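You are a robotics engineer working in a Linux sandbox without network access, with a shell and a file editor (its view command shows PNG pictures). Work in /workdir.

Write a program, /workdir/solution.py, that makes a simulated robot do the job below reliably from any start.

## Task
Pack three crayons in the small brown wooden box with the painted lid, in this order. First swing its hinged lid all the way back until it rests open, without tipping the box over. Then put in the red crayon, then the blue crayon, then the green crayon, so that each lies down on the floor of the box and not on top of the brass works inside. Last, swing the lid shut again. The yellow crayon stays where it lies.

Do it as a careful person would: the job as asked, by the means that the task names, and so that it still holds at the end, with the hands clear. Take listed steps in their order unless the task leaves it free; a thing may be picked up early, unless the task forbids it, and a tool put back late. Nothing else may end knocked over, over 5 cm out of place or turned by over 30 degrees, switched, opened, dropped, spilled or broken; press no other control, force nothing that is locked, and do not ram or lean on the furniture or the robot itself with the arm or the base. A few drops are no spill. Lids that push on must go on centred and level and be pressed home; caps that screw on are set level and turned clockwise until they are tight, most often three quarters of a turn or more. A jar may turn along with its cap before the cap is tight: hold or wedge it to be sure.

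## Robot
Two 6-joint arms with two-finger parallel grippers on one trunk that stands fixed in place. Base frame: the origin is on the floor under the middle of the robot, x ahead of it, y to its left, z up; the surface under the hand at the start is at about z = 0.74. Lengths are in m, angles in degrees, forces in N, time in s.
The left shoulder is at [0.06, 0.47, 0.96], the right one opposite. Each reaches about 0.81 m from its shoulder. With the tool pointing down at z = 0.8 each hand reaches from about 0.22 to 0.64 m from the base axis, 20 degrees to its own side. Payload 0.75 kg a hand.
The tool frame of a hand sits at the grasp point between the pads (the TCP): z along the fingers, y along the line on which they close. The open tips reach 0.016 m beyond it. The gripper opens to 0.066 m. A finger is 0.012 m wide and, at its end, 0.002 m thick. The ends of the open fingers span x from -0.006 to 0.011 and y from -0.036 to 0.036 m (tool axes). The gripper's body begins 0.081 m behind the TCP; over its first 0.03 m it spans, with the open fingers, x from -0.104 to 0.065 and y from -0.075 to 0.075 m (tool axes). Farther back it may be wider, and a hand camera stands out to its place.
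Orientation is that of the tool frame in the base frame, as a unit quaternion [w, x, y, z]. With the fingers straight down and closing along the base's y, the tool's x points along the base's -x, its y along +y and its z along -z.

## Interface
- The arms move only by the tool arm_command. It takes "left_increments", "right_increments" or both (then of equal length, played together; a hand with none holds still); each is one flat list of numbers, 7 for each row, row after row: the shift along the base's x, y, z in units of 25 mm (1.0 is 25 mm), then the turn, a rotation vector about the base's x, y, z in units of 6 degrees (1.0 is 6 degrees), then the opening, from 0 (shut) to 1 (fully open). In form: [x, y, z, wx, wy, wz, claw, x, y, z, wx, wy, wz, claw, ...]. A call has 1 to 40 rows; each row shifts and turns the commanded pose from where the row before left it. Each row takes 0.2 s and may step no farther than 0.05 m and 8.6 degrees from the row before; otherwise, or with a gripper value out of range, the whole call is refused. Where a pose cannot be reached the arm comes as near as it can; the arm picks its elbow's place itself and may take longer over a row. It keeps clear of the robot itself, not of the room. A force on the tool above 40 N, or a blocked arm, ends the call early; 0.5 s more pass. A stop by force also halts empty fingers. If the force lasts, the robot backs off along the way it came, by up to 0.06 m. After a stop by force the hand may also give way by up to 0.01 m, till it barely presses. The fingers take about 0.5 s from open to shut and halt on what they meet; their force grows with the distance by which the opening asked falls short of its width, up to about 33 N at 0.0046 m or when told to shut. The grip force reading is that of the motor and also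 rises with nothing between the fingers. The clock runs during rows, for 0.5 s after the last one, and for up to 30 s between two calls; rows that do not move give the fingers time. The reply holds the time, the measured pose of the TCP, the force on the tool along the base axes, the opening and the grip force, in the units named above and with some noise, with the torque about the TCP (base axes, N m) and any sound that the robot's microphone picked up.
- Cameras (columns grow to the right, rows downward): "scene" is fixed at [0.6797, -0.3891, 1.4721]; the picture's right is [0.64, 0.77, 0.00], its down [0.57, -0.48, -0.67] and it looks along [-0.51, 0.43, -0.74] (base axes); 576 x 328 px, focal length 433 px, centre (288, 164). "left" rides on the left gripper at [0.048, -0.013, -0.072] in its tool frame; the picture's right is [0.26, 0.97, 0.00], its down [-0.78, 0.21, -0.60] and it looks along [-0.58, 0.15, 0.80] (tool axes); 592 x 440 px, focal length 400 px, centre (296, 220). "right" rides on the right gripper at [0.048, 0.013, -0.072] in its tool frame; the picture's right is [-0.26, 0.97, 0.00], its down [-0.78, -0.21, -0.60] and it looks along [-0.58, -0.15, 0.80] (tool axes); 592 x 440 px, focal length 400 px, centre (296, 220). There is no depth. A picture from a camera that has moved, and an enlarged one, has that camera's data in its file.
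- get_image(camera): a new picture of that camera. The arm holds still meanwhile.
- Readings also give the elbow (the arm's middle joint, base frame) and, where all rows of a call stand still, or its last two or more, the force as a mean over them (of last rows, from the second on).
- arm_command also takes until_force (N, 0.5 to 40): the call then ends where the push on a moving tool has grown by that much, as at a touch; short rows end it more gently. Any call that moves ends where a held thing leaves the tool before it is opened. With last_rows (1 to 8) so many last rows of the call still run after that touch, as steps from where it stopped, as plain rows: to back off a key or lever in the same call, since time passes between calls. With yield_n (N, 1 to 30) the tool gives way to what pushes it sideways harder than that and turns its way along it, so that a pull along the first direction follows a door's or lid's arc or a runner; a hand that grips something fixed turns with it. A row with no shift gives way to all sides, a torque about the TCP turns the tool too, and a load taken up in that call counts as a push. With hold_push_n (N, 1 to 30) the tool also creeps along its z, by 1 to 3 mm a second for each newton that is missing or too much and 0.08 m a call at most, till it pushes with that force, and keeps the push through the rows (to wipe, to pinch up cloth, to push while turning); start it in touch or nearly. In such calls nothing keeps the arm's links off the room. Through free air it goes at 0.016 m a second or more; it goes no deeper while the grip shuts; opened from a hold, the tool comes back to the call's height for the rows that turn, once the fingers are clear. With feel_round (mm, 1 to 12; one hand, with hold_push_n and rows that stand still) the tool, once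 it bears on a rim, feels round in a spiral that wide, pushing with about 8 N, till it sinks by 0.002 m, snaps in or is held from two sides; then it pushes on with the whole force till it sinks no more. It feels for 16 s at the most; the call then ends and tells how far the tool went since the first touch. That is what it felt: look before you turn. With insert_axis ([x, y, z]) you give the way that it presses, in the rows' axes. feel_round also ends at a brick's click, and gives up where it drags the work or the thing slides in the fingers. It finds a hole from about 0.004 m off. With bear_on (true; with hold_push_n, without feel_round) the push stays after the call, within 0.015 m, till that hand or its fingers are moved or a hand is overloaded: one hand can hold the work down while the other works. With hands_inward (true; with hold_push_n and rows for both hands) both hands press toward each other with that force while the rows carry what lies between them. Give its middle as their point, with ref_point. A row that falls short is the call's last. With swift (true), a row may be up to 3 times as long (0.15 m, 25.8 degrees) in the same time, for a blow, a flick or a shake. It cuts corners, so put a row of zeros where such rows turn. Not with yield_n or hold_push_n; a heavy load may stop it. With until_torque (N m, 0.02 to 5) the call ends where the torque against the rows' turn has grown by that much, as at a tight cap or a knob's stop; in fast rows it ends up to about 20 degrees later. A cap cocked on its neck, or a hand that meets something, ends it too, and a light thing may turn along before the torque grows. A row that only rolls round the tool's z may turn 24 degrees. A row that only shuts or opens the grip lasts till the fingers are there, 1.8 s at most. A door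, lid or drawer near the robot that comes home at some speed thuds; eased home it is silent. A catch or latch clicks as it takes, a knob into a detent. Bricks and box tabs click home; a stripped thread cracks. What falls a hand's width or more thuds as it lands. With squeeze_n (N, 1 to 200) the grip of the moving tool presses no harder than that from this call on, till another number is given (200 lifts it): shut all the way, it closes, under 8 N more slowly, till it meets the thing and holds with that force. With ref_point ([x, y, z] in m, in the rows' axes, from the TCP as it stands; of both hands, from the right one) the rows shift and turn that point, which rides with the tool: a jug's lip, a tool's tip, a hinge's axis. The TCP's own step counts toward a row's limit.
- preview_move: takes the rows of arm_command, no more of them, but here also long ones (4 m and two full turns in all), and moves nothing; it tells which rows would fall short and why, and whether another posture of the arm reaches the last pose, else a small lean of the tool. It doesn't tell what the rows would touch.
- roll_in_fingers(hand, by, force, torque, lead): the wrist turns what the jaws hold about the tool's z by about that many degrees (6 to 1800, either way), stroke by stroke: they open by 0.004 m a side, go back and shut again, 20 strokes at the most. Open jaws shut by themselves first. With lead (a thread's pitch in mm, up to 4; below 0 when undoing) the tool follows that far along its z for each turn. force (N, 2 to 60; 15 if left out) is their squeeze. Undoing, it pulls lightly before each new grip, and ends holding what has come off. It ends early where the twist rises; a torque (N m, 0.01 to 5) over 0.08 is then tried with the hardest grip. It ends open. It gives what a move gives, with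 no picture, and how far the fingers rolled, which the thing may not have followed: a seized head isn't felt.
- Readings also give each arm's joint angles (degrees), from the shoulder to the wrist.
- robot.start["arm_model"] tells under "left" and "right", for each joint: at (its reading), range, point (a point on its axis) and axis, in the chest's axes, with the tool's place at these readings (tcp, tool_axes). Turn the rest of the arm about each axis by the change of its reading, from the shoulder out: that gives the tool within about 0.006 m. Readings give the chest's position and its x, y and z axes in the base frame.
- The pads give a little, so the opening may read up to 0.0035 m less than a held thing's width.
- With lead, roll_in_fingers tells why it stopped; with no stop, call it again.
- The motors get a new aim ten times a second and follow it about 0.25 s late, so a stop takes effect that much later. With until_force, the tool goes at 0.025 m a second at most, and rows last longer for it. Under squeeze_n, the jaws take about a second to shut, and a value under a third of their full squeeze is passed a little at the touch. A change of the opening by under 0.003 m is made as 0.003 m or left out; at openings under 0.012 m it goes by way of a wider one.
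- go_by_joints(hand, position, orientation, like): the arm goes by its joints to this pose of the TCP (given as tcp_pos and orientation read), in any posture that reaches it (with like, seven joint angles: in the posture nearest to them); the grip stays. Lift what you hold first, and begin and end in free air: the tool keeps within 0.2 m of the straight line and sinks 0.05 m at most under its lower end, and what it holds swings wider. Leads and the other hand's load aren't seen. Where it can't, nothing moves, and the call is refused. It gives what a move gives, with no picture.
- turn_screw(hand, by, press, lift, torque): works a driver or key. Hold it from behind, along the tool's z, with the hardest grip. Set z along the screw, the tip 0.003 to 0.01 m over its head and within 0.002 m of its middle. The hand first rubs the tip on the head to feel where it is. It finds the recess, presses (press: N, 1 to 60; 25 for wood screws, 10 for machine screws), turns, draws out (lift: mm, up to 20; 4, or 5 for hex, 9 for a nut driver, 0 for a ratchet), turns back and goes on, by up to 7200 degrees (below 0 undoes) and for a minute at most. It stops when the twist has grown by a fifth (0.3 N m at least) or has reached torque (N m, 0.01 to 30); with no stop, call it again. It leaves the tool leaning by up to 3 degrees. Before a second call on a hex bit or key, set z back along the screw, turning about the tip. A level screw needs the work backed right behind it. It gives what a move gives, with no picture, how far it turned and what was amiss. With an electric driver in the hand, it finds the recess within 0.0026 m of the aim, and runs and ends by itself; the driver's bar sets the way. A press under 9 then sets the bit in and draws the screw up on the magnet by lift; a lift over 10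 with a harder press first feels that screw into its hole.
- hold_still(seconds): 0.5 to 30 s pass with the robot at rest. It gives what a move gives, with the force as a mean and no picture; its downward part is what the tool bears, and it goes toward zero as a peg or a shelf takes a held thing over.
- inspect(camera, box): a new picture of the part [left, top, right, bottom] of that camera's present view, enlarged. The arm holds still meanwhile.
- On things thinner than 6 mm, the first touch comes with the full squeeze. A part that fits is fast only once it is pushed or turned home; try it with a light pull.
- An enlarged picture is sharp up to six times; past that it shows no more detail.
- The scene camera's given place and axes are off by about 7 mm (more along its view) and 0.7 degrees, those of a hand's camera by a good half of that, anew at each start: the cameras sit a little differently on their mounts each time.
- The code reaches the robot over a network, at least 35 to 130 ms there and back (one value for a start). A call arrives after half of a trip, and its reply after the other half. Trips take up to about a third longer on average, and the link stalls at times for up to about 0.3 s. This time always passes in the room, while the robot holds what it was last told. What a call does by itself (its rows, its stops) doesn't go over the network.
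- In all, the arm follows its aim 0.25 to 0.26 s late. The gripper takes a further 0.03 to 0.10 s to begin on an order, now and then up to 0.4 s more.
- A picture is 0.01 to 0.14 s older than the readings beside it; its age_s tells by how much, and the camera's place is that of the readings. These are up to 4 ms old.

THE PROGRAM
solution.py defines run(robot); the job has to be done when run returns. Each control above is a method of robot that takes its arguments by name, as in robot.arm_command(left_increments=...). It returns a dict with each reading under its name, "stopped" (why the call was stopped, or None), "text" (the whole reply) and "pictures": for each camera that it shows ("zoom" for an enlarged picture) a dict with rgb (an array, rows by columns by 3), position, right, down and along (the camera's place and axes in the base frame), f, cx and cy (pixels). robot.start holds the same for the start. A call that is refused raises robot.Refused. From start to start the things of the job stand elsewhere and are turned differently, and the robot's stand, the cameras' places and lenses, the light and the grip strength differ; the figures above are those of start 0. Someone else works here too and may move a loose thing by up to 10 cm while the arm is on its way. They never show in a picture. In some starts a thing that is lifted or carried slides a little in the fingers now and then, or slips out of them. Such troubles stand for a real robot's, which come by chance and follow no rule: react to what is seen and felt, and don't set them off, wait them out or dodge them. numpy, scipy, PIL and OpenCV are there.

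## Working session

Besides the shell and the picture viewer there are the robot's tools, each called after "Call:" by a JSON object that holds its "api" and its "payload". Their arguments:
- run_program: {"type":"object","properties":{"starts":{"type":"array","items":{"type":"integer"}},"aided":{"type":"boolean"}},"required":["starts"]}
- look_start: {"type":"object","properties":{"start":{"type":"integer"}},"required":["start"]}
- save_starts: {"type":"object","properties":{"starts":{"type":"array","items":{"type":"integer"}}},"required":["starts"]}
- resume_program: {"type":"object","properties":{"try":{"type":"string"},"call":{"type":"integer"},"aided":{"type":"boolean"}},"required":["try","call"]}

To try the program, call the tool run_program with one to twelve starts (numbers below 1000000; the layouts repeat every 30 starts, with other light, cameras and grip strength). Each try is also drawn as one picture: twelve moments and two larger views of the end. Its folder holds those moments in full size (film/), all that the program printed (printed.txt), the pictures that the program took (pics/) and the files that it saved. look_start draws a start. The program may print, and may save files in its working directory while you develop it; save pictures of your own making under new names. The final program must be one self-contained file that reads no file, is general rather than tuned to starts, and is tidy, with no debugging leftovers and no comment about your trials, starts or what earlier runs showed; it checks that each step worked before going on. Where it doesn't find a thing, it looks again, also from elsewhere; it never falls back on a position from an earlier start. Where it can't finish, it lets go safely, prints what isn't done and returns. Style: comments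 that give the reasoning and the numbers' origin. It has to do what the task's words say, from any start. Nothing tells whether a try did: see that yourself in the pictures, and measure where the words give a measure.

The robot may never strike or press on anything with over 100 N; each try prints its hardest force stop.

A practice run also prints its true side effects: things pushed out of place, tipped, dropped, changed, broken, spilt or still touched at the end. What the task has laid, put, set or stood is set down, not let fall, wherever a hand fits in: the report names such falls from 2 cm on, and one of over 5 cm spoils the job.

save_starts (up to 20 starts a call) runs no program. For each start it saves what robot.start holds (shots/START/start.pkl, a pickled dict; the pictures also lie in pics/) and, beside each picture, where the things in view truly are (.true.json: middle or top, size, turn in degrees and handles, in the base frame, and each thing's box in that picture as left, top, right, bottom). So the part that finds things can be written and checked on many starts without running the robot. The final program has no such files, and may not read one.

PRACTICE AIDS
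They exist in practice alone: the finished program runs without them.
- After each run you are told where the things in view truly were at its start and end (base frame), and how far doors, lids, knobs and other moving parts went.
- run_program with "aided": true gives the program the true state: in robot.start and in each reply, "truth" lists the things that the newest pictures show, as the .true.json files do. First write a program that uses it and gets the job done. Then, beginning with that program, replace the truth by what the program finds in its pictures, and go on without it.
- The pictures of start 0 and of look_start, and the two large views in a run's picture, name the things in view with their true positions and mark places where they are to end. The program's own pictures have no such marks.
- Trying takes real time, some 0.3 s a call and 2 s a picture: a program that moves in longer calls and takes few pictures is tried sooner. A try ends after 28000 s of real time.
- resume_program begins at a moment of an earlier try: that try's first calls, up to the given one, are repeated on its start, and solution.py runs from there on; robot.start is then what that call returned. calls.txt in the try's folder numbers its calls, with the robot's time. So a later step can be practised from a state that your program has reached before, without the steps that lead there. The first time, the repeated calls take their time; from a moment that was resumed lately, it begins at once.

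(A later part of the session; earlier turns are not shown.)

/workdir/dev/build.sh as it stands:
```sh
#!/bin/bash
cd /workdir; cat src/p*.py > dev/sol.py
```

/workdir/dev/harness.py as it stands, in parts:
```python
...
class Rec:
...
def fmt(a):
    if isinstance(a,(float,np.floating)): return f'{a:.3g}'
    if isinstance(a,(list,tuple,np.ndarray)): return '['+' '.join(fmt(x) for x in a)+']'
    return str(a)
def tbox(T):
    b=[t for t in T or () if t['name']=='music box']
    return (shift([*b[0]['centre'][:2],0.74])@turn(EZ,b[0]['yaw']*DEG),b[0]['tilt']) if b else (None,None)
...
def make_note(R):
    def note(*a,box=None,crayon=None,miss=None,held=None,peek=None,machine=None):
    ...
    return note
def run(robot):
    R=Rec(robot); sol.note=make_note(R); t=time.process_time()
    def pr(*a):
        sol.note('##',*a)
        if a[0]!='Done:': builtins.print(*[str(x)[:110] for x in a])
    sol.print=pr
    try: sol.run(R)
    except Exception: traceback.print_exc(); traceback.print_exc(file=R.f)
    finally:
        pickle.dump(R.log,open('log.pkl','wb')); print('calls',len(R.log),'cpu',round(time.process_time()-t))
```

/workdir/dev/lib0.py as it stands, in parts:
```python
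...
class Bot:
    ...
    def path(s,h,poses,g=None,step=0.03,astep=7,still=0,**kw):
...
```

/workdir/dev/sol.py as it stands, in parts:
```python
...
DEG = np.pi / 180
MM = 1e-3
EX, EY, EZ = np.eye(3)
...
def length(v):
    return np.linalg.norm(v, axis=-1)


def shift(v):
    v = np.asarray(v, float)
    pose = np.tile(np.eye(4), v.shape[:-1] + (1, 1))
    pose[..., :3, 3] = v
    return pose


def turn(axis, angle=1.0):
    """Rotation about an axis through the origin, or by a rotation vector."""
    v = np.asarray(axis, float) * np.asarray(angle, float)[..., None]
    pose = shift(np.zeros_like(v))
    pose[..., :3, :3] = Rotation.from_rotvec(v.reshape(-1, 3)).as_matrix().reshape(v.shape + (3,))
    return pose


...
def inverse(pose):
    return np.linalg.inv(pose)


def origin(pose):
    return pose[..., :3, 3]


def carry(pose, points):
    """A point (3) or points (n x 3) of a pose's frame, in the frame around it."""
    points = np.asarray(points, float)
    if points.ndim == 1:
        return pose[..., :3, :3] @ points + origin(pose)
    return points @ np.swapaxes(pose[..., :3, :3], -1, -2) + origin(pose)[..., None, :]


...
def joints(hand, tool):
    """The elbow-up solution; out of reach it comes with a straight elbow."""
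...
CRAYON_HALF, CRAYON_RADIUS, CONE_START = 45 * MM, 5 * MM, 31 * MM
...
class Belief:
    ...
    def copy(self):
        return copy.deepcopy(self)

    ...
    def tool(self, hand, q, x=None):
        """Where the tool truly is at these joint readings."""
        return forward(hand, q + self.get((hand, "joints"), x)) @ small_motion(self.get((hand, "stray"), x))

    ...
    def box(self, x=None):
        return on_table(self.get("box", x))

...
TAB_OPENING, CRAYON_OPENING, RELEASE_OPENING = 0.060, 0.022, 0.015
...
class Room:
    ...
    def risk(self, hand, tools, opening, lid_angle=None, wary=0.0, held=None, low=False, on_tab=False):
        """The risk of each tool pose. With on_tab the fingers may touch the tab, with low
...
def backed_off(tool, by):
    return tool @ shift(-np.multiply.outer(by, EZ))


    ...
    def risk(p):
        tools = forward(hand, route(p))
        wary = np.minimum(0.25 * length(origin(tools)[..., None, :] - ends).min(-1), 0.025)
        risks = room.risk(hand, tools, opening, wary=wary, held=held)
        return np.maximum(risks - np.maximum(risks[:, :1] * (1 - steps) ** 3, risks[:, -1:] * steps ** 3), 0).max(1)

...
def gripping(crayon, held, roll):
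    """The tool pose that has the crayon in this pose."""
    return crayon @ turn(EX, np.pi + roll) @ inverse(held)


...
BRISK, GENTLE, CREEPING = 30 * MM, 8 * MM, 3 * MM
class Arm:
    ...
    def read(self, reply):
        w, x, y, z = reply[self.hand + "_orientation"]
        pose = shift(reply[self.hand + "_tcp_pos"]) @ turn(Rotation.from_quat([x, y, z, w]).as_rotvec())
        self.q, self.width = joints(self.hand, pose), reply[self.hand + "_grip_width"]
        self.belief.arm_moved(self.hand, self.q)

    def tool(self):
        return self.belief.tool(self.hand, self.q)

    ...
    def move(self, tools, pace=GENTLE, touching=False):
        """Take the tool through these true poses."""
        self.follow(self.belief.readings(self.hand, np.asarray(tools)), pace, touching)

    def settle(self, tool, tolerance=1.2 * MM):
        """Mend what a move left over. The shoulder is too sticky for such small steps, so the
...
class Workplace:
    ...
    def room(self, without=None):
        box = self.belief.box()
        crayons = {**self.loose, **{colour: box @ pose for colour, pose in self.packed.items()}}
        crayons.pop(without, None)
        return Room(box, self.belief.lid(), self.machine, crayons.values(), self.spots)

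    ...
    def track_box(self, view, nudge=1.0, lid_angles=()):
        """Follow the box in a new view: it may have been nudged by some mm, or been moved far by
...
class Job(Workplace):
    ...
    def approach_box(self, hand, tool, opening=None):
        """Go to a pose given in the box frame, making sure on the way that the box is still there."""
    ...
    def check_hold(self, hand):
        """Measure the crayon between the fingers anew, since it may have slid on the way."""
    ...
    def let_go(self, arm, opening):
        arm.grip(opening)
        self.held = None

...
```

```bash
cd /workdir; for r in 013_start0 014_start0 014_start17; do echo == $r; grep -v 'far \|notice\|track scene' runs/$r/notes.txt | grep 'in box\|inserted\|entry\|direct' | cut -c1-260 | head -14; done; ls runs/014_start0 runs/014_start0/film; cat shots/0/pics/*scene*.true.json | head -80
```

```text
== 013_start0
 47 direct red 0.275 right rear [-0.873 9.54 -30.5] 2.36
 55 entry 0.169 [0.602 26.4 37.2 45.6]
 66 inserted box [457 33 -41] lid 99.6 /[100] err [-1 -7.1] -0.7 inbox [-0.8 38.5 45.8 0.7 26.3] err [5.1 -12.1 0.8] yaw 15 dip 26/45 true inbox [-13 37 45] z [20 71] miss [-3.4 5.5 4.2] 0.9 F [-2.6 0 7.4]
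 75 in box red 0.952 inbox [-18.4 42.4 31.7 2.6 9.2] err [-3.4 -2.4 6.7] yaw 2 dip 9/0 true inbox [-17 41 25] z [20 31]
 75 in box red [0.691 0.535] inbox [-19.2 40.8 25.8 1.7 3.8] err [-4.1 -3 0.8] yaw 1 dip 4/0 true inbox [-17 41 25] z [20 31]
 79 direct blue 0.342 left crank end [1 7.52 -20.3] -0.861
 87 entry 0.328 [0.445 32.2 32.9 46]
 97 inserted box [460 34 -40] lid 99.7 /[100] err [1.3 -4.4] 0.2 inbox [60.9 -6.2 51.2 -89.2 32.3] err [-6 -3 1.2] yaw 19 dip 32/46 true inbox [65 -4 50] z [20 81] miss [3.3 1.4 5.7] 0.7 F [-9.9 18.8 6.9]
106 in box blue 0.883 inbox [65.6 -3.6 44.7 -88.7 23.1] err [-6.9 -4.3 2.7] yaw 1 dip 23/22 true inbox [68 -2 42] z [20 64]
106 in box blue [0.654 0.915] inbox [65.5 -2.7 44.4 -90.8 21.1] err [-6.5 -4.7 2.4] yaw -1 dip 21/22 true inbox [68 -2 42] z [20 64]
110 in box blue 1 inbox [68 -0.5 37.9 -88.7 21.8] err [-2.5 -3.8 -4.1] yaw 1 dip 22/22 true inbox [68 -2 42] z [20 64]
110 in box blue [0.543 0.646] inbox [67 -2.9 43.4 -91 21.6] err [-3.7 -4.2 1.4] yaw -1 dip 22/22 true inbox [68 -2 42] z [20 64]
110 direct blue 1.73 right crank end [-0.621 -9.92 -33] 1.18
== 014_start0
 46 direct red 0.235 right rear [-0.534 6.69 -29.7] 1.09
 59 entry 0.261 [0.838 25 35.8 46]
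 71 inserted box [455 29 -39] lid 100.2 /[100] err [1.1 -4.9] 0.4 inbox [1.6 36.4 45.1 0.1 25.2] err [-3.3 -6 -0.9] yaw 17 dip 25/43 true inbox [1 38 46] z [20 72] miss [-2.6 2.5 1.7] 0.3 F [-13.7 -11.8 6.1]
 80 in box red 0.929 inbox [-6.7 39.3 32.4 2.8 6.2] err [-6.6 -4.5 7.4] yaw 3 dip 6/0 true inbox [-3 41 25] z [20 31]
 80 in box red [0.605 0.42] inbox [-4.7 35.9 28.1 1.7 3.5] err [-7.3 -7.3 3.1] yaw 2 dip 3/0 true inbox [-3 41 25] z [20 31]
 84 direct blue 0.294 left crank end [0.924 3.01 -30.6] -0.165
 98 entry 0.25 [0.541 29.7 32.9 46]
110 inserted box [456 32 -39] lid 100.2 /[100] err [0.3 -3.3] 0.6 inbox [61.2 -0.7 53.1 -90 30.3] err [-4.1 -2.1 2.1] yaw 19 dip 30/46 true inbox [63 1 51] z [20 82] miss [5.2 2.9 6.5] 0.6 F [-7 15.5 7.1]
119 in box blue 1 inbox [68.3 2.9 40.6 -89.4 24.7] err [-1.1 -4.1 -3.4] yaw 1 dip 25/23 true inbox [66 3 44] z [21 66]
119 in box blue [0.605 0.543] inbox [66.9 1.9 45.3 -90.9 21.5] err [-2.3 -4.2 1.3] yaw -1 dip 22/23 true inbox [66 3 44] z [21 66]
123 in box blue 1 inbox [66.8 2.6 39.5 -87.4 21.5] err [-2.2 -3.3 -4.5] yaw 3 dip 22/23 true inbox [66 3 44] z [21 66]
123 in box blue [0.667 0.716] inbox [66.6 2.1 45.7 -91.7 20.4] err [-1.8 -2.8 1.7] yaw -1 dip 20/23 true inbox [66 3 44] z [21 66]
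123 direct blue 1.59 right crank end [-1 -12.2 -33] 4.31
148 in box blue 1 inbox [67.6 3.5 39.7 -90.1 18.4] err [-1.6 -2.5 -4.3] yaw 0 dip 18/23 true inbox [66 4 44] z [21 66]
== 014_start17
 49 direct red 0.814 right rear [-0.203 -5.45 -14.9] 2.18
 59 entry 0.813 [-0.755 33.4 -22.5 51.9]
 71 inserted box [579 -38 30] lid 97.9 /[100] err [-0.2 -2.5] -0.2 TILT 2 inbox [-13.3 38.2 51.6 179 33.3] err [-1.4 -3.6 -0.4] yaw -14 dip 33/40 true inbox [-10 38 52] z [22 82] miss [-0.1 2.2 2.3] 0.6 F [23.1 17.4 -8]
 80 in box red 0.998 inbox [-2.2 37.1 38.6 179 -21.6] err [1.1 -4.7 13.6] yaw 1 dip -22/0 true inbox [-2 41 25] z [20 31]
 80 in box red [1 0] inbox [-5.4 39.6 40.3 179 -9.9] err [-0.4 -5.2 15.3] yaw 1 dip -10/0 true inbox [-2 41 25] z [20 31]
 84 in box red 0.999 inbox [-5.8 36.6 32.7 176 -3.2] err [-0 -7.4 7.7] yaw -2 dip -3/0 true inbox [-2 41 25] z [20 31]
 84 in box red [1 0.983] inbox [-3.8 39.3 29 178 -0.9] err [-0.1 -6.2 4] yaw -1 dip -1/0 true inbox [-2 41 25] z [20 31]
 88 direct blue 2.81 right front [-0.581 -17.8 -33] -0.599
114 entry 0.695 [-0.294 38.1 24.9 45.7]
125 inserted box [576 -39 27] lid 98.0 /[99.7] err [-1.6 -3.3] -0.7 inbox [-60 -7.7 52.4 -90.2 38.1] err [0.4 -4.1 -1.6] yaw 16 dip 38/45 true inbox [-60 -7 54] z [20 87] miss [-1.6 1.2 0.1] 0.2 F [1.8 3.1 6.3]
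134 in box blue 1 inbox [-63.1 -7.3 37.2 -94.1 21.7] err [3 -6.1 -5.8] yaw 30 dip 22/65 true inbox [-64 -2 43] z [20 65]
134 in box blue [0.877 0.988] inbox [-64.8 -4.1 41.6 -90.9 17.9] err [1.2 -5 -1.4] yaw 33 dip 18/65 true inbox [-64 -2 43] z [20 65]
138 in box blue 1 inbox [-65.6 -4.2 40.6 -91.9 25.7] err [0.1 -5.4 -2.4] yaw 32 dip 26/65 true inbox [-64 -2 43] z [20 65]
138 in box blue [0.864 0.951] inbox [-65.2 -2.9 44.7 -89.7 19.5] err [-0.1 -5 1.7] yaw 34 dip 20/65 true inbox [-64 -2 43] z [20 65]
runs/014_start0:
calls.txt
film
film.png
log.pkl
notes.txt
pics
printed.txt
solution.py

runs/014_start0/film:
00_0s.png
01_47s.png
02_74s.png
03_131s.png
04_205s.png
05_268s.png
06_348s.png
07_437s.png
08_552s.png
09_720s.png
10_762s.png
11_865s.png
{"time_s": 0.0, "things": [{"name": "music box lid", "centre": [0.454, 0.03, 0.816], "handles": [[0.416, -0.02, 0.816]], "moves": "turns", "axis": [-0.8, 0.6, 0.0], "pivot": [0.489, 0.076, 0.811], "now": -0.0, "shut_open": [0.0, 100.0], "box": [351, 193, 434, 273]}, {"name": "wax crayon", "centre": [0.328, -0.197, 0.745], "size": [0.01, 0.09, 0.011], "yaw": 22.0, "tilt": 0, "foot_top_z": [0.74, 0.751], "box": [232, 254, 262, 295]}, {"name": "music box", "centre": [0.455, 0.031, 0.775], "size": [0.16, 0.11, 0.07], "yaw": -37.0, "tilt": 0, "foot_top_z": [0.74, 0.81], "box": [351, 199, 432, 292]}, {"name": "wax crayon", "centre": [0.321, 0.222, 0.745], "size": [0.01, 0.09, 0.011], "yaw": 128.0, "tilt": 0, "foot_top_z": [0.74, 0.751], "box": [378, 159, 419, 169]}, {"name": "wax crayon", "centre": [0.278, 0.091, 0.745], "size": [0.01, 0.09, 0.011], "yaw": -180.0, "tilt": 0, "foot_top_z": [0.74, 0.751], "box": [327, 168, 359, 191]}, {"name": "sewing run button", "centre": [0.505, -0.21, 0.93], "handles": [[0.501, -0.21, 0.93]], "moves":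 "slides", "axis": [1.0, 0.0, 0.0], "now": -0.0, "shut_open": [0.0, 0.003]}, {"name": "presser foot", "centre": [0.571, -0.164, 0.858], "handles": [[0.572, -0.142, 0.865]], "moves": "slides", "axis": [0.0, 0.0, -1.0], "now": 0.0003, "shut_open": [0.0, 0.016]}, {"name": "music box crank", "centre": [0.542, -0.013, 0.769], "handles": [[0.55, -0.019, 0.757]], "moves": "turns", "axis": [-0.8, 0.6, 0.0], "pivot": [0.53, -0.004, 0.785], "now": -0.0, "shut_open": [0.0, 360.0], "box": [402, 278, 414, 307]}, {"name": "wax crayon", "centre": [0.33, 0.32, 0.745], "size": [0.01, 0.09, 0.011], "yaw": 90.0, "tilt": 0, "foot_top_z": [0.74, 0.751], "box": [414, 135, 447, 158]}, {"name": "wool ball", "centre": [0.483, 0.324, 0.764], "size": [0.07, 0.07, 0.055], "yaw": 91.0, "tilt": 11, "foot_top_z": [0.728, 0.8], "box": [473, 159, 509, 194]}, {"name": "sewing machine", "centre": [0.552, -0.315, 0.876], "size": [0.41, 0.185, 0.272], "yaw": -90.0, "tilt": 0, "foot_top_z": [0.74, 1.012], "box": [264, 270, 395, 328]}, {"name": "wool ball", "centre": [0.482, 0.418, 0.767], "size": [0.07, 0.07, 0.055], "yaw": 90.0, "tilt": 6, "foot_top_z": [0.734, 0.799], "box": [497, 143, 534, 173]}]}
```

```bash
cd /workdir; cat dev/pics.py dev/ed.py dev/ut.py dev/replay.py dev/t_pack.py
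```

```text
"""pics.py run cols scale idx... : tile logged pictures"""
from ut import *
import glob
d=glob.glob(f'/workdir/runs/{sys.argv[1]}')[0]; L=pickle.load(open(d+'/log.pkl','rb')); ims=[]
for a in sys.argv[4:]:
    lo,hi=(a.split('-')*2)[:2]
    for i in range(int(lo),min(int(hi)+1,len(L))):
        for c,p in (L[i][2].get('pictures') or {}).items(): ims.append(label(np.array(p['rgb'],np.uint8).copy(),f'{i} {c}'))
tile(ims,int(sys.argv[2]),float(sys.argv[3]))
import glob
def sub(a,b,n=1):
    hits=[f for f in sorted(glob.glob('/workdir/src/p*.py')) if a in open(f).read()]
    c=sum(open(f).read().count(a) for f in hits)
    if c!=n and n: print('!!',c,'matches:',a[:70]); return
    for f in hits: s=open(f).read(); open(f,'w').write(s.replace(a,b))
def between(a,b,new):
    for f in sorted(glob.glob('/workdir/src/p*.py')):
        s=open(f).read()
        if a in s:
            i=s.index(a); j=s.index(b,i) if b else len(s); open(f,'w').write(s[:i]+new+s[j:]); return
    print('!! no',a)
import sys; sys.path.insert(0,'/workdir/dev')
import sol
from sol import *
import pickle,json,time
from PIL import Image
np.set_printoptions(suppress=True,linewidth=220,precision=4)
def readpose(o,h):
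    w,x,y,z=o[h+'_orientation']; T=shift(o[h+'_tcp_pos']); T[:3,:3]=Rotation.from_quat([x,y,z,w]).as_matrix(); return T
def things(s): return json.load(open(f'/workdir/shots/{s}/pics/000_scene.true.json'))['things']
def truebox(T):
    b=[t for t in T if t['name']=='music box'][0]
    return shift([*b['centre'][:2],0.74])@turn(EZ,b['yaw']*DEG)
def draw(view,outline,x,im=None,col=None):
    if im is None: im=np.clip(view.rgb,0,255).astype(np.uint8).copy()
    place,n,k,w=outline(x); uv=view.pixels(place(x))
    for p,kk in zip(uv,k): cv2.circle(im,tuple((p*16).astype(int)),14,col or [(255,0,255),(0,255,255),(0,0,255),(255,0,0),(0,255,0),(0,255,0),(0,255,0)][kk],-1,cv2.LINE_AA,4)
    return im
def label(im,t): cv2.putText(im,t,(3,14),0,0.5,(0,0,0),3,cv2.LINE_AA); cv2.putText(im,t,(3,14),0,0.5,(255,255,0),1,cv2.LINE_AA); return im
def tile(ims,cols,sc=1,out='/workdir/tmp/a.png'):
    ims=[cv2.resize(i,None,fx=sc,fy=sc,interpolation=cv2.INTER_AREA if sc<1 else cv2.INTER_CUBIC) for i in ims]
    h=max(i.shape[0] for i in ims); w=max(i.shape[1] for i in ims); W=np.zeros((h*((len(ims)+cols-1)//cols),w*cols,3),np.uint8)
    for k,i in enumerate(ims): W[k//cols*h:k//cols*h+i.shape[0],k%cols*w:k%cols*w+i.shape[1]]=i if i.ndim==3 else i[...,None]
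    Image.fromarray(W).save(out)
def start(s): return pickle.load(open(f'/workdir/shots/{s}/start.pkl','rb'))
def truth(s):
    s%=30; T=things(s)
    C=[shift(t['centre'])@turn(EZ,(t['yaw']+90)*DEG) for t in T if t['name']=='wax crayon']
    if s==3: C.append(shift([.445,.445,.745])@turn(EZ,45*DEG)@shift([-.078-.222,-.715+.635,0])@turn(EZ,np.pi))
    return dict(zip(('red','blue','green','yellow'),C),box=truebox(T),machine=C[3]@turn(EZ,np.pi)@shift([.222,-.635,-.005]))
"""replay.py run [cols scale idx...]: rerun sol on a log; overlay the fits at these calls"""
from ut import *
import glob,harness,os
d=glob.glob(f'/workdir/runs/{sys.argv[1]}')[0]; L=pickle.load(open(d+'/log.pkl','rb'))
want=set()
for a in sys.argv[4:]:
    lo,hi=(a.split('-')*2)[:2]; want|=set(range(int(lo),int(hi)+1))
class End(BaseException): pass
class Play:
    class Refused(Exception): pass
    def __init__(s): s.start=L[0][2]; s.i=0; s.last=L[0][2]
    def __getattr__(s,n):
        def call(**k):
            pic=n in('get_image','inspect')
            if s.i+1>=len(L) or (want and s.i>max(want)+1): raise End
            if not pic and L[s.i+1][0] in('get_image','inspect'): return s.last
            while True:
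                s.i+=1
                if s.i>=len(L): raise End
                if not pic: s.last=L[s.i][2]; return s.last
                if L[s.i][0]==n and L[s.i][1]['camera']==k['camera']: return L[s.i][2]
                if L[s.i][0] in('get_image','inspect'): print('DIVERGED at',s.i); raise End
                for a in J[0].arms.values(): a.read(L[s.i][2])
        return call
P=Play(); ims={}; J=[]
wi=sol.Workplace.__init__
def w2(s,r): J.append(s); wi(s,r)
sol.Workplace.__init__=w2
vi=sol.View.__init__
def v2(s,*a,**k): vi(s,*a,**k); s.idx=P.i
sol.View.__init__=v2
ff=sol.fit_outline
def f2(view,outline,mean,cov,*a,**k):
    r=ff(view,outline,mean,cov,*a,**k)
    if view.idx in want:
        kinds=outline(r[0])[2]; key=(view.idx,view.camera,'f' if len(kinds) and kinds.max()==0 else 'c' if len(kinds) and kinds.max()>4 else 'b')
        if key[2]!='f' and (key not in ims or r[2]>ims[key][0]+.12):
            im=((np.clip(view.rgb,0,255)/255)**.7*255).astype(np.uint8); im[cv2.morphologyEx(view.hidden,cv2.MORPH_GRADIENT,np.ones((2,2),np.uint8))>0]=(90,90,255)
            draw(view,outline,mean,im,(255,0,255)); draw(view,outline,r[0],im,(0,255,0)); ims[key]=(r[2],label(im,f'{key} {r[2]:.2f}'))
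    return r
sol.fit_outline=f2
os.chdir('/workdir/tmp')
try: harness.run(P)
except End: pass
if ims: tile([i for _,i in ims.values()],int(sys.argv[2]),float(sys.argv[3]))
from ut import *
for s in eval(sys.argv[1]):
    tr=truth(s); room=Room(tr['box'],LID_OPEN,tr['machine'],[tr[c] for c in('yellow',)],[tr[c] for c in('red','blue','green')]); t=time.time()
    for c in (None,):
      o=f'{s:2d} {str(c):5s}'
      for h in HANDS:
        if length((origin(tr['box'])-SHOULDER[h])[:2])<.8 and (c is None or length((origin(tr[c])-SHOULDER[h])[:2])<.75):
            o+=' | '+h[0]
            for sl in SLOTS:
                v,hold,roll=plan_packing(room,h,sl,tr.get(c)); b=plan_packing.last
                o+=f' {sl[:2]} {min(v,99):5.2f}'+(f'({b[1]/DEG:.0f},{b[2]/MM:.0f},{b[5]/DEG:.0f},{b[6]/DEG:.0f})' if v<1.5 and c is None else '')
      print(o)
print(time.time()-t)
```

```bash
cd /workdir/dev; OMP_NUM_THREADS=1 python pics.py '014_start0' 2 1.5 111-123
```

```text
(no output)
```

View /workdir/tmp/a.png

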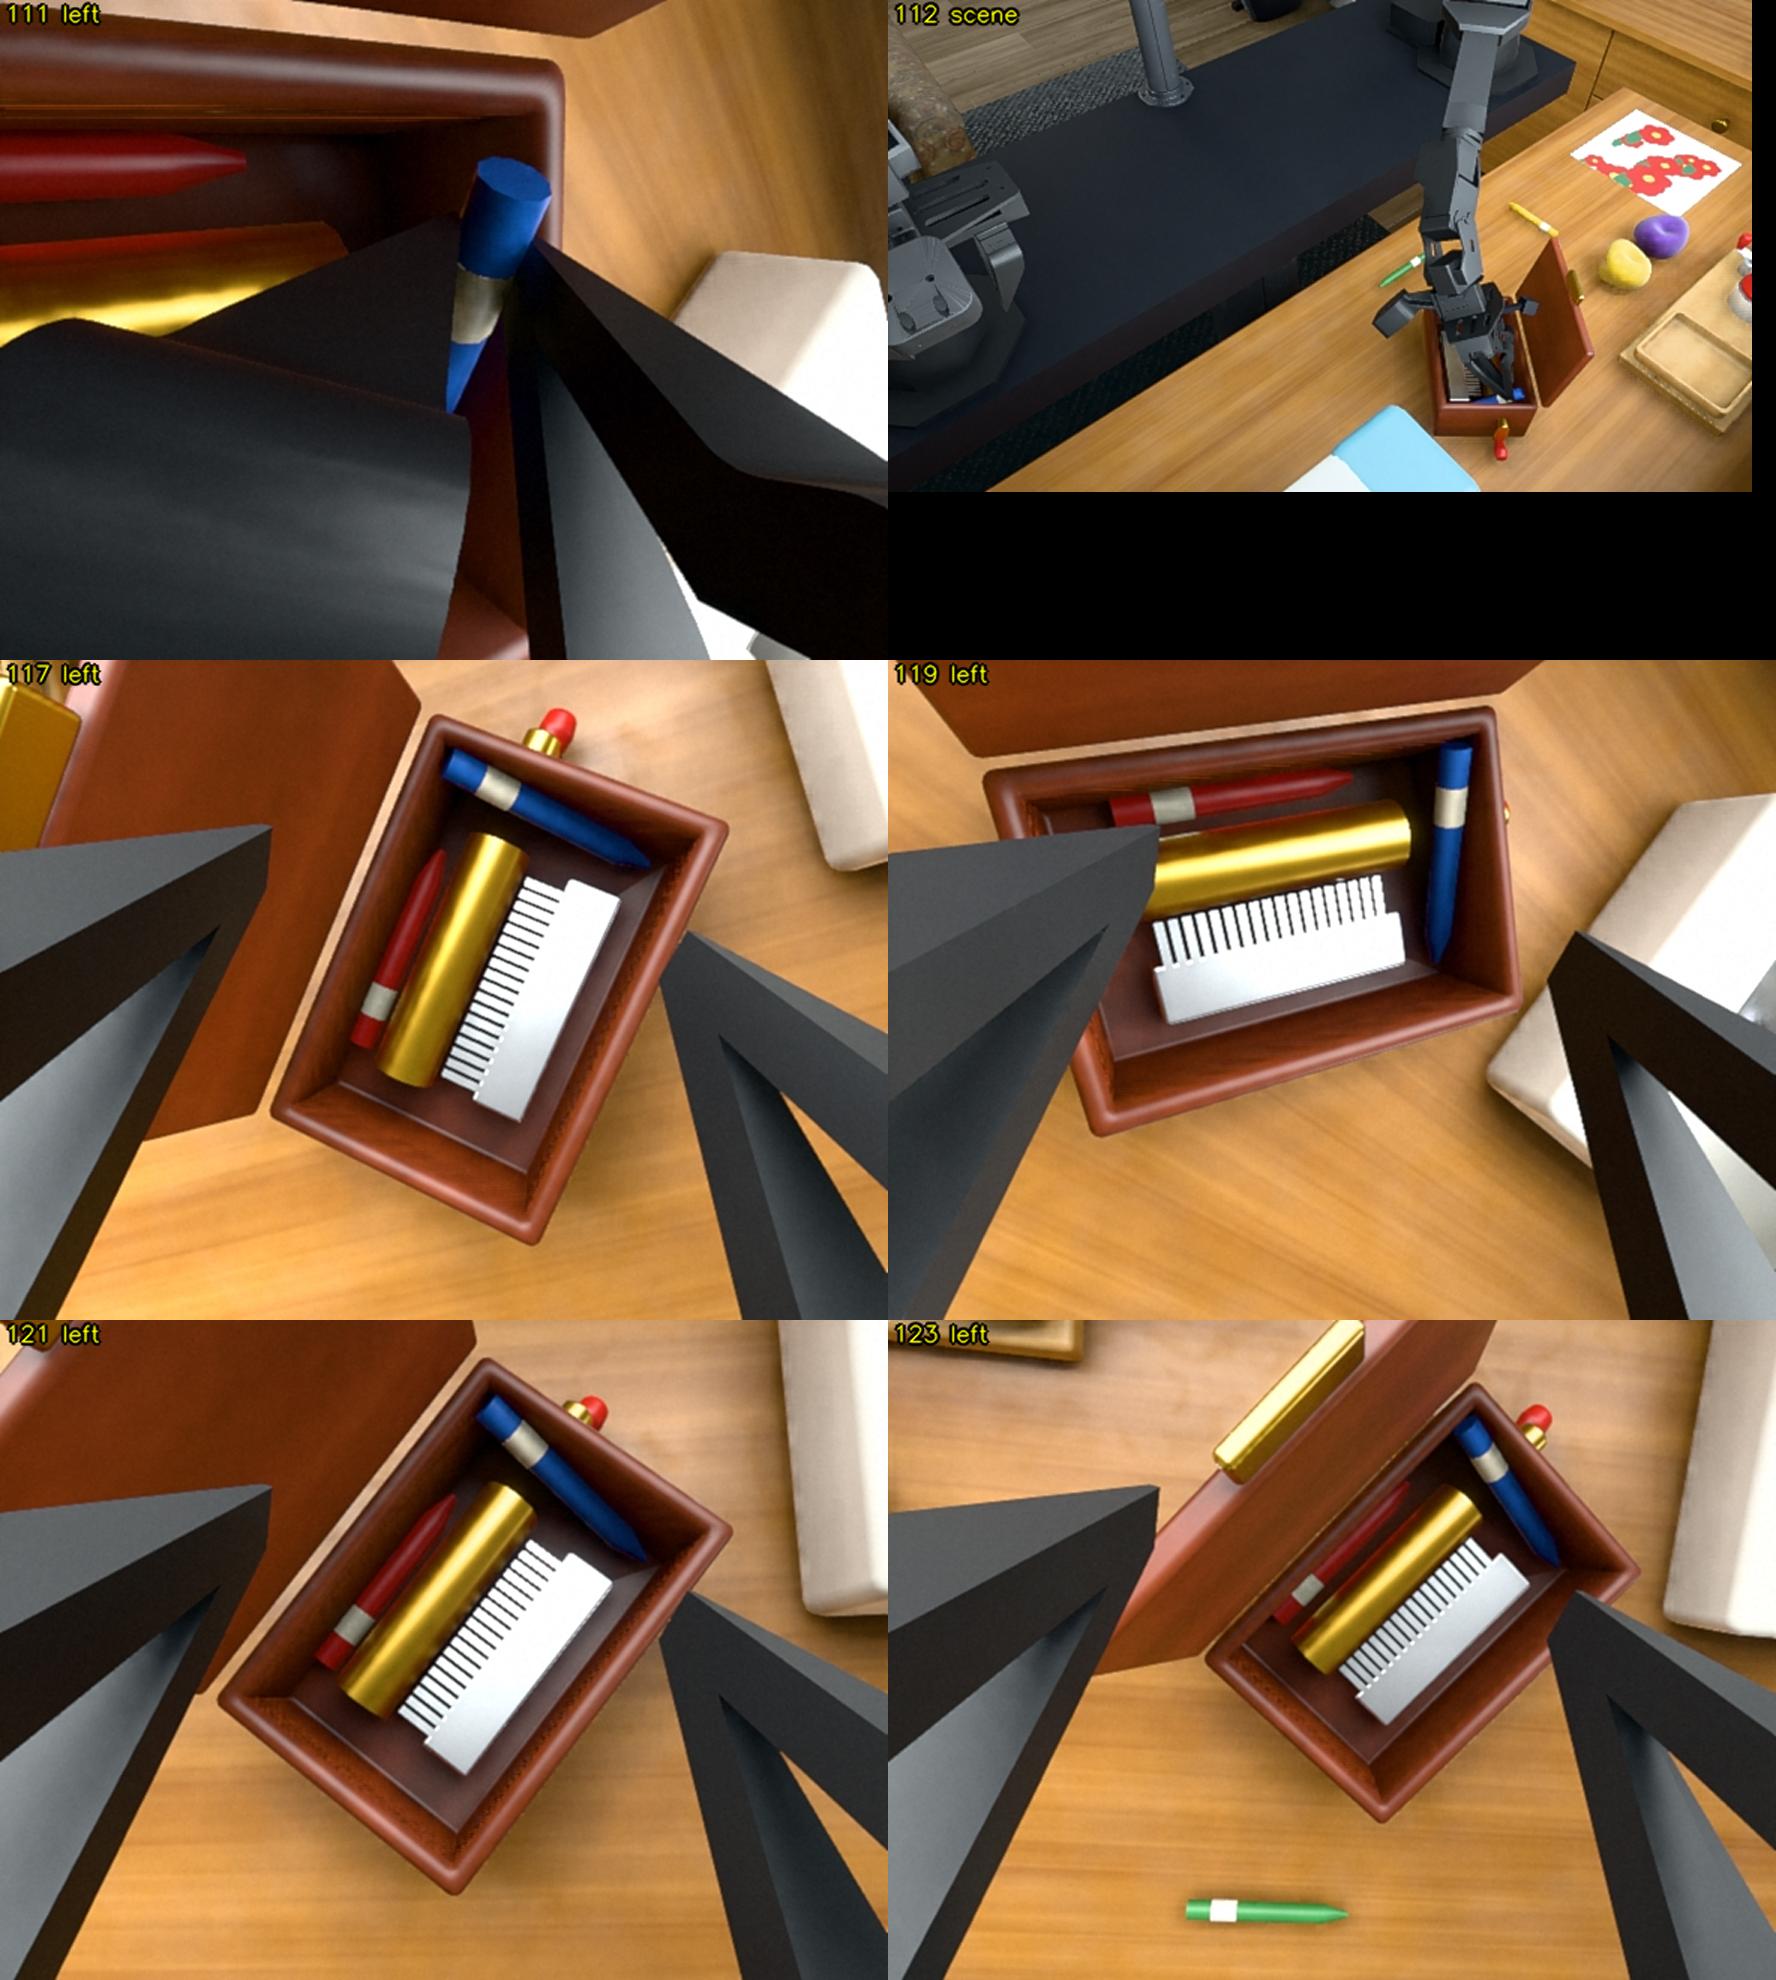

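```bash
cd /workdir; for r in 007_start11 008_start11 009_start11 012_start11; do echo == $r; tail -25 runs/$r/printed.txt | cut -c1-220; done; sed -n 80,100p runs/014_start0/calls.txt | cut -c1-150
```

```text
== 007_start11
dict_keys(['stopped', 'text', 'time', 'left_tcp_pos', 'left_orientation', 'left_contact_force', 'left_moment', 'left_grip_width', 'left_gripper_force', 'left_joint angles', 'left_elbow', 'right_tcp_pos', 'right_orientati
    [('lid', [0.516, 0.182, 0.867], 99.8, None), ('', [0.487, 0.118, 0.775], -25.0, 0)]
t=42.9 left at [0.4301 0.1382 0.9271] err [-4.3  9.5  2.5] [-0.1  0.4  0.9] F [-13.6, 13.1, -2.8] w 0.0656 gf 0.1 q [41.7, 30.6, 0.0, 71.2, 0.4, 78.5, 17.5] []
t=44.6 left at [0.3929 0.1666 0.8897] err [ -5.6   8.3 -10. ] [0.7 1.3 0.4] F [10.9, -10.1, -2.9] w 0.0656 gf 0.1 q [42.7, 14.2, 0.0, 107.5, -1.2, 39.7, 18.9] []
t=47.1 left at [0.4178 0.1125 0.9206] err [-5.3  8.3  0.9] [ 0.6 -0.7  0.7] F [-12.7, 13.5, -3.7] w 0.0656 gf 0.0 q [45.8, 25.8, 0.0, 81.1, -2.3, 63.2, 67.1] []
t=49.7 left at [0.4613 0.0842 0.9173] err [-6.6  7.   0.2] [ 1.5 -0.2  0.2] F [-18.7, 17.0, -4.2] w 0.0656 gf 0.0 q [44.5, 41.7, 0.0, 53.7, -1.6, 80.6, 109.8] []
t=51.4 left at [0.423  0.1144 0.9075] err [ -4.3   8.6 -14.2] [2.2 1.2 0.9] F [12.9, -13.1, -0.4] w 0.0656 gf 0.1 q [45.9, 20.5, 0.0, 94.9, -5.4, 42.3, 114.8] []
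t=53.9 left at [0.4596 0.1224 0.9333] err [-6.1  7.2  0.6] [1.7 0.6 0.4] F [-9.4, 7.0, -0.8] w 0.0656 gf 0.1 q [41.8, 21.9, 0.0, 87.4, -2.7, 47.3, 153.4] []
t=55.7 left at [0.4876 0.1003 0.9122] err [-6.7  5.5  0.1] [1.7 0.5 0.5] F [-18.8, 14.9, -4.1] w 0.0656 gf 0.0 q [41.3, 40.0, 0.0, 58.0, -1.4, 73.4, 152.0] []
t=59.6 left at [0.3   0.3   1.102] err [0. 0. 2.] [0.2 0.5 0.7] F [8.8, -7.4, 2.8] w 0.0656 gf 0.1 q [35.2, -11.6, 0.0, 94.8, 0.1, 97.3, 35.9] []
    [('lid', [0.516, 0.182, 0.867], 99.8, None), ('', [0.487, 0.118, 0.775], -25.0, 0)]
== 008_start11
t=22.8 left at [0.4625 0.0736 0.8746] err [ 2.1 -0.2  3.2] [-0.7 -0.3  0.5] F [23.8, -23.8, -1.3] w 0.0656 gf 0.1 q [44.8, 52.3, 0.0, 42.0, -0.7, 88.1, 107.4] []
    [('lid', [0.487, 0.125, 0.839], 23.8, None), ('', [0.484, 0.12, 0.775], -28.0, 0)]
dict_keys(['stopped', 'text', 'time', 'left_tcp_pos', 'left_orientation', 'left_contact_force', 'left_mean force', 'left_moment', 'left_grip_width', 'left_gripper_force', 'left_joint angles', 'left_elbow', 'right_tcp_pos
    [('lid', [0.487, 0.125, 0.839], 23.8, None), ('', [0.484, 0.12, 0.775], -28.0, 0)]
dict_keys(['stopped', 'text', 'time', 'left_tcp_pos', 'left_orientation', 'left_contact_force', 'left_mean force', 'left_moment', 'left_grip_width', 'left_gripper_force', 'left_joint angles', 'left_elbow', 'right_tcp_pos
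    [('lid', [0.487, 0.125, 0.839], 23.8, None), ('', [0.484, 0.12, 0.775], -28.0, 0)]
dict_keys(['stopped', 'text', 'time', 'left_tcp_pos', 'left_orientation', 'left_contact_force', 'left_mean force', 'left_moment', 'left_grip_width', 'left_gripper_force', 'left_joint angles', 'left_elbow', 'right_tcp_pos
    [('lid', [0.487, 0.125, 0.839], 23.8, None), ('', [0.484, 0.12, 0.775], -28.0, 0)]
dict_keys(['stopped', 'text', 'time', 'left_tcp_pos', 'left_orientation', 'left_contact_force', 'left_mean force', 'left_moment', 'left_grip_width', 'left_gripper_force', 'left_joint angles', 'left_elbow', 'right_tcp_pos
== 009_start11
t=105.8 left at [0.3993 0.0558 0.971 ] err [-79.3 -39.5   0.8] [-8.3  3.2 10.2] F [-8.8, 14.2, -8.6] w 0.066 gf 0.0 q [54.4, 50.8, 0.0, 27.2, -10.5, 110.2, 36.5] ['stops so far: 1, the hardest at 46 N']
t=107.3 left at [0.3422 0.1295 0.9562] err [-80.7 -40.4  -3.8] [-5.3  6.9 10.3] F [13.0, -14.6, 1.0] w 0.066 gf 0.1 q [46.4, 18.3, 0.0, 85.7, 9.1, 76.3, 29.6] ['stops so far: 1, the hardest at 46 N']
t=109.0 left at [0.2228 0.1559 1.0062] err [-77.2 -44.1   6.2] [-8.   2.6 10. ] F [7.4, -12.3, 0.4] w 0.066 gf 0.1 q [59.3, -4.1, 0.0, 105.6, 6.1, 72.5, 67.8] ['stops so far: 1, the hardest at 46 N']
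    [('lid', [0.508, 0.177, 0.866], 100.0, None), ('', [0.474, 0.115, 0.775], -29.0, 0)]
  CR [(array([ -10., -325.,    5.]), 160.0, 0, [0.74, 0.751]), (array([-2., 32., 25.]), 60.0, 0, [0.76, 0.771]), (array([-120., -188.,    5.]), -93.0, 0, [0.74, 0.751]), (array([-161.,   93.,    5.]), 90.0, 0, [0.74, 0.7
gbj 110.5 [0.3773, 0.2709, 0.9517] [0.382 0.27  0.956]
t=112.5 left at [0.3795 0.271  0.7967] err [-2.5  1.   0.7] [ 0.1  0.3 -0.2] F [2.2, -2.8, 6.0] w 0.0462 gf 0.0 q [31.8, 22.8, 0.0, 113.6, 0.2, 44.1, 31.4] ['stops so far: 1, the hardest at 46 N']
STOP stopped in row 9 (left hand): the force on the tool passed its limit at 44 N (the readings are from after the stop); the commanded pose is now the measured one
t=114.9 left at [0.3806 0.2707 0.7562] err [-1.4  0.7 14.2] [0.2 0.6 0.2] F [-1.2, 0.5, 3.7] w 0.0466 gf 1.6 q [31.8, 28.9, 0.0, 113.6, 0.4, 38.1, 31.6] ['stops so far: 2, the hardest at 46 N', 'stopped in row 9 (left ha
t=117.8 left at [0.3812 0.2704 0.7562] err [ 0.6 -0.3  0. ] [-0.2 -0.2  0.1] F [5.8, -3.2, 1.8] w 0.0096 gf 18.6 q [31.8, 28.9, 0.0, 113.7, 0.3, 37.8, 31.7] ['stops so far: 2, the hardest at 46 N']
    [('lid', [0.508, 0.177, 0.866], 100.0, None), ('', [0.474, 0.115, 0.775], -29.0, 0)]
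t=120.4 left at [0.3844 0.269  0.9953] err [  2.4  -1.  -10.7] [ 0.6  1.3 -0.3] F [-0.3, -1.4, -8.3] w 0.0096 gf 18.7 q [31.7, 6.3, 0.0, 94.6, 0.2, 80.6, 31.3] ['stops so far: 2, the hardest at 46 N']
t=122.8 left at [0.4519 0.0748 0.9732] err [-4.4 27.3  4.4] [-1.7  0.6  3. ] F [-6.0, 6.9, -1.1] w 0.0096 gf 18.6 q [47.9, 57.0, 0.0, 14.0, -8.0, 112.2, 23.0] ['left hand out of reach, approached as far as the arm can: r
t=126.2 left at [0.4661 0.1205 0.8527] err [-11.3  27.7 -16.1] [-0.3  2.   2.8] F [20.2, -20.8, -1.7] w 0.0096 gf 18.5 q [43.6, 47.2, 0.0, 56.3, -7.7, 81.6, 22.7] ['stops so far: 2, the hardest at 46 N']
    [('lid', [0.508, 0.177, 0.866], 100.0, None), ('', [0.474, 0.115, 0.775], -29.0, 0)]
t=131.0 left at [0.4727 0.1251 0.8068] err [-9.  23.3 13. ] [-2.3 -0.2  2.8] F [1.8, -2.8, 10.0] w 0.0096 gf 18.9 q [42.8, 48.5, 0.0, 63.0, -8.2, 70.5, 23.5] ['stops so far: 2, the hardest at 46 N']
    [('lid', [0.509, 0.18, 0.866], 100.0, None), ('', [0.474, 0.116, 0.776], -29.0, 1)]
  CR [(array([ -10., -325.,    5.]), 160.0, 0, [0.74, 0.751]), (array([-1., 33., 26.]), 60.0, 1, [0.76, 0.771]), (array([-120., -188.,    5.]), -93.0, 0, [0.74, 0.751]), (array([-17.,  -1.,  56.]), 69.0, 7, [0.788, 0.803
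t=133.2 left at [0.4711 0.1241 0.8068] err [-10.6  22.3  13. ] [-2.4  0.1  2.6] F [-11.7, 9.1, -0.5] w 0.0164 gf 0.0 q [42.9, 48.5, 0.0, 62.9, -8.1, 70.7, 23.4] ['stops so far: 2, the hardest at 46 N']
t=136.5 left at [0.4495 0.0737 0.9739] err [-6.8 26.2  5.1] [-1.8  0.   2.7] F [-14.5, 17.5, -4.8] w 0.0164 gf 0.0 q [48.3, 53.8, 0.0, 20.3, -8.2, 108.8, 23.7] ['stops so far: 2, the hardest at 46 N']
t=138.2 left at [0.4495 0.0738 0.9746] err [-6.8 26.3  5.8] [-1.8  0.   2.9] F [8.5, -9.9, 5.1] w 0.066 gf 0.1 q [48.3, 53.8, 0.0, 20.1, -8.1, 109.0, 23.7] ['stops so far: 2, the hardest at 46 N']
t=139.8 left at [0.4161 0.1946 0.9516] err [-6.8 24.7 -8.4] [-0.2  1.8  3. ] F [14.8, -11.5, 0.9] w 0.066 gf 0.1 q [37.2, 20.9, 0.0, 82.2, 1.3, 78.2, 14.9] ['stops so far: 2, the hardest at 46 N']
t=141.5 left at [0.2992 0.2227 0.9993] err [-0.8 22.7 -0.7] [-0.9  0.2  2.9] F [10.5, -9.5, 1.3] w 0.066 gf 0.0 q [45.5, -2.0, 0.0, 104.0, 0.9, 77.5, 48.1] ['stops so far: 2, the hardest at 46 N']
    [('lid', [0.509, 0.178, 0.866], 100.0, None), ('', [0.474, 0.117, 0.775], -29.0, 0)]
  CR [(array([ -10., -325.,    5.]), 160.0, 0, [0.74, 0.751]), (array([-1., 34., 25.]), 60.0, 0, [0.76, 0.771]), (array([-120., -188.,    5.]), -93.0, 0, [0.74, 0.751]), (array([-18., -11.,  39.]), 47.0, 90, [0.774, 0.78
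== 012_start11
0.9 [ 0.0413 -0.0959 -1.1691 -0.0766  0.3731 -0.0942]
118.2 [ 0.0205 -0.0963 -0.8873 -0.0105  0.25    0.0196]
80 218.1 s get_image
81 230.7 s arm_command
82 233.3 s arm_command
83 236.5 s arm_command
84 236.6 s get_image
85 250.0 s arm_command
86 250.1 s get_image
87 253.9 s arm_command
88 254.0 s get_image
89 259.8 s arm_command
90 267.7 s arm_command
91 267.8 s get_image
92 269.6 s arm_command
93 271.2 s arm_command
94 272.7 s arm_command
95 274.1 s arm_command
96 276.5 s arm_command
97 278.5 s arm_command
98 280.5 s arm_command
99 286.4 s arm_command
100 286.5 s inspect
```

```bash
cd /workdir/dev; python -c "import mujoco" 2>&1 | tail -1; which gcc g++ cc; python -c "import numba" 2>&1 | tail -1
python - <<'E'
s=open('harness.py').read()
s=s[:s.index('def run(robot):')]+'''STATES={}
def snap(job,name):
    R=job.robot; keep={id(R):R}
    for k in ('first_views','lenses'): keep[id(getattr(job,k))]=getattr(job,k)
    d=copy.deepcopy(job.__dict__,keep); d['robot']=None
    for a in d['arms'].values(): a.robot=None
    STATES.setdefault(len(R.log)-1,d); sol.note('snap',name)
def wrap(name):
    f=getattr(sol.Job,name)
    def g(job,*a,**k): snap(job,name); return f(job,*a,**k)
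    setattr(sol.Job,name,g)
for n in ('pack','put_in','swing_lid'): wrap(n)
def restore(R,run,call):
    job=sol.Job.__new__(sol.Job); job.__dict__.update(pickle.load(open(f'/workdir/runs/{run}/states.pkl','rb'))[call]); job.robot=R
    for a in job.arms.values(): a.robot=R
    R.log=[('skip',{},{})]*call+R.log; R.aided=True
    return job
def run(robot,resume=None,body=None):
    R=Rec(robot); sol.note=make_note(R); t=time.process_time()
    def pr(*a):
        sol.note('##',*a)
        if a[0]!='Done:': builtins.print(*[str(x)[:110] for x in a])
    sol.print=pr
    try:
        if resume: body(restore(R,*resume))
        else: sol.run(R)
    except Exception: traceback.print_exc(); traceback.print_exc(file=R.f)
    finally:
        pickle.dump(R.log,open('log.pkl','wb')); pickle.dump(STATES,open('states.pkl','wb')); print('calls',len(R.log),'cpu',round(time.process_time()-t))
'''
open('harness.py','w').write(s)
E
./build.sh; time OMP_NUM_THREADS=1 python replay.py 014_start0 1 1 100; grep snap ../tmp/notes.txt; ls -la ../tmp/states.pkl; cp ../tmp/states.pkl ../runs/014_start0/; df -h /workdir | tail -1
```

```text
ModuleNotFoundError: No module named 'numba'
calls 103 cpu 63
  7 snap swing_lid
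 28 snap swing_lid
 42 snap pack
 59 snap put_in
 80 snap pack
 98 snap put_in
-rw-r--r-- 1 agent agent 47788103 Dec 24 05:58 ../tmp/states.pkl
/dev/vda        252G  2.2G   80G   3% /which: no gcc in (/usr/local/sbin:/usr/local/bin:/usr/sbin:/usr/bin:/sbin:/bin)
which: no g++ in (/usr/local/sbin:/usr/local/bin:/usr/sbin:/usr/bin:/sbin:/bin)
which: no cc in (/usr/local/sbin:/usr/local/bin:/usr/sbin:/usr/bin:/sbin:/bin)

real	1m4.803s
user	1m3.471s
sys	0m0.714s
```

```bash
cd /workdir/dev; python -c "import mujoco; print(mujoco.__version__)"
cat > exp.py <<'E'
import harness, sol
from sol import *
def state(job,arm,tag):
    R=job.robot; R.get_image(camera=arm.hand); T1=R.truth; 
    if sum(t['name']=='music box' for t in T1)==0: R.get_image(camera='scene')
    B,tilt=harness.tbox(R.truth); b=[t for t in R.truth if t['name']=='music box'][0]
    o=f"box {b['centre']} {b['yaw']} {tilt} |"
    for t in R.truth:
        if t['name']=='wax crayon' and length(origin(B)-t['centre'])<.15:
            o+=f" {harness.fmt((carry(inverse(B),t['centre'])/MM).round(1))} yaw {(t['yaw']+90-b['yaw']+180)%360-180:.0f} tilt {t['tilt']} z {harness.fmt((np.array(t['foot_top_z'])-.74)/MM)} |"
    if job.held is not None: o+=' believed tip '+harness.fmt((carry(inverse(job.belief.box())@arm.tool()@job.held,CRAYON_HALF*EX)/MM).round(1))
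    sol.print(tag,*o.split('|'))
def at(job,x,y,z,head,slope,roll=0):
    return job.belief.box()@gripping(shift(np.array([x,y,z])*MM)@turn(EZ,head*DEG)@turn(EY,slope*DEG)@shift(-CRAYON_HALF*EX),job.held,roll*DEG)
def probe1(job):
    h='left'; arm=job.arms[h]; H=180
    job.approach_box(h,inverse(job.belief.box())@at(job,-20,-3,90,H,35))
    job.track_box(job.check_hold(h),.3)
    arm.move(at(job,-20,-3,50,H,35)); arm.settle(at(job,-20,-3,50,H,35)); job.track_box(job.check_hold(h),.3)
    state(job,arm,'hover')
    arm.move(at(job,-20,-3,23,H,35),CREEPING,True); state(job,arm,'teeth')
    arm.move(at(job,-20,-3,50,H,42)); arm.move(at(job,-30,-38,50,H,42)); arm.settle(at(job,-30,-40,45,H,42)); job.track_box(job.check_hold(h),.5); arm.settle(at(job,-30,-40,45,H,42))
    state(job,arm,'hover front')
    arm.move(at(job,-30,-40.5,23,H,42),CREEPING,True); state(job,arm,'front')
    job.let_go(arm,RELEASE_OPENING); arm.move(backed_off(arm.tool(),.04)); state(job,arm,'dropped')
E
cat > ../solution.py <<'E'
import sys; sys.path.insert(0,'/workdir/dev')
import harness, exp
def run(robot): harness.run(robot,('014_start0',98),exp.probe1)
E
cat > t_x.py <<'E'
from ut import *
import exp
d=pickle.load(open('/workdir/runs/014_start0/states.pkl','rb'))[98]; job=Job.__new__(Job); job.__dict__.update(d)
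for H in (0,180):
  for a in ((-20,-3,25,H,35),(-20,-3,90,H,35),(-30 if H else 30,-40,25,H,42)):
    T=exp.at(job,*a); print(a,job.room().risk('left',T,.01),joints('left',T)/DEG)
E
OMP_NUM_THREADS=1 python t_x.py
```

```text
3.10.0
(-20, -3, 25, 0, 35) 225.9849648170006 [-47.7126  76.3728  11.226   -5.2491 124.0116  -9.936 ]
(-20, -3, 90, 0, 35) 229.93859183582495 [-47.7126  70.4564  11.226   -5.6731 129.9012 -10.6403]
(30, -40, 25, 0, 42) 313.4420143498779 [-49.7986  77.3102  11.226   -8.4197 129.6906 -13.4532]
(-20, -3, 25, 180, 35) 0.3842965680005828 [-49.3953  45.1706  73.3265  10.4097  30.3134 162.557 ]
(-20, -3, 90, 180, 35) 0.28958103368421206 [-49.3953  39.4325  70.5979   8.393   38.668  164.9972]
(-30, -40, 25, 180, 42) 0.5700408590137165 [-54.3929  41.1999  82.9702  28.2235  20.0188 141.5448]
```

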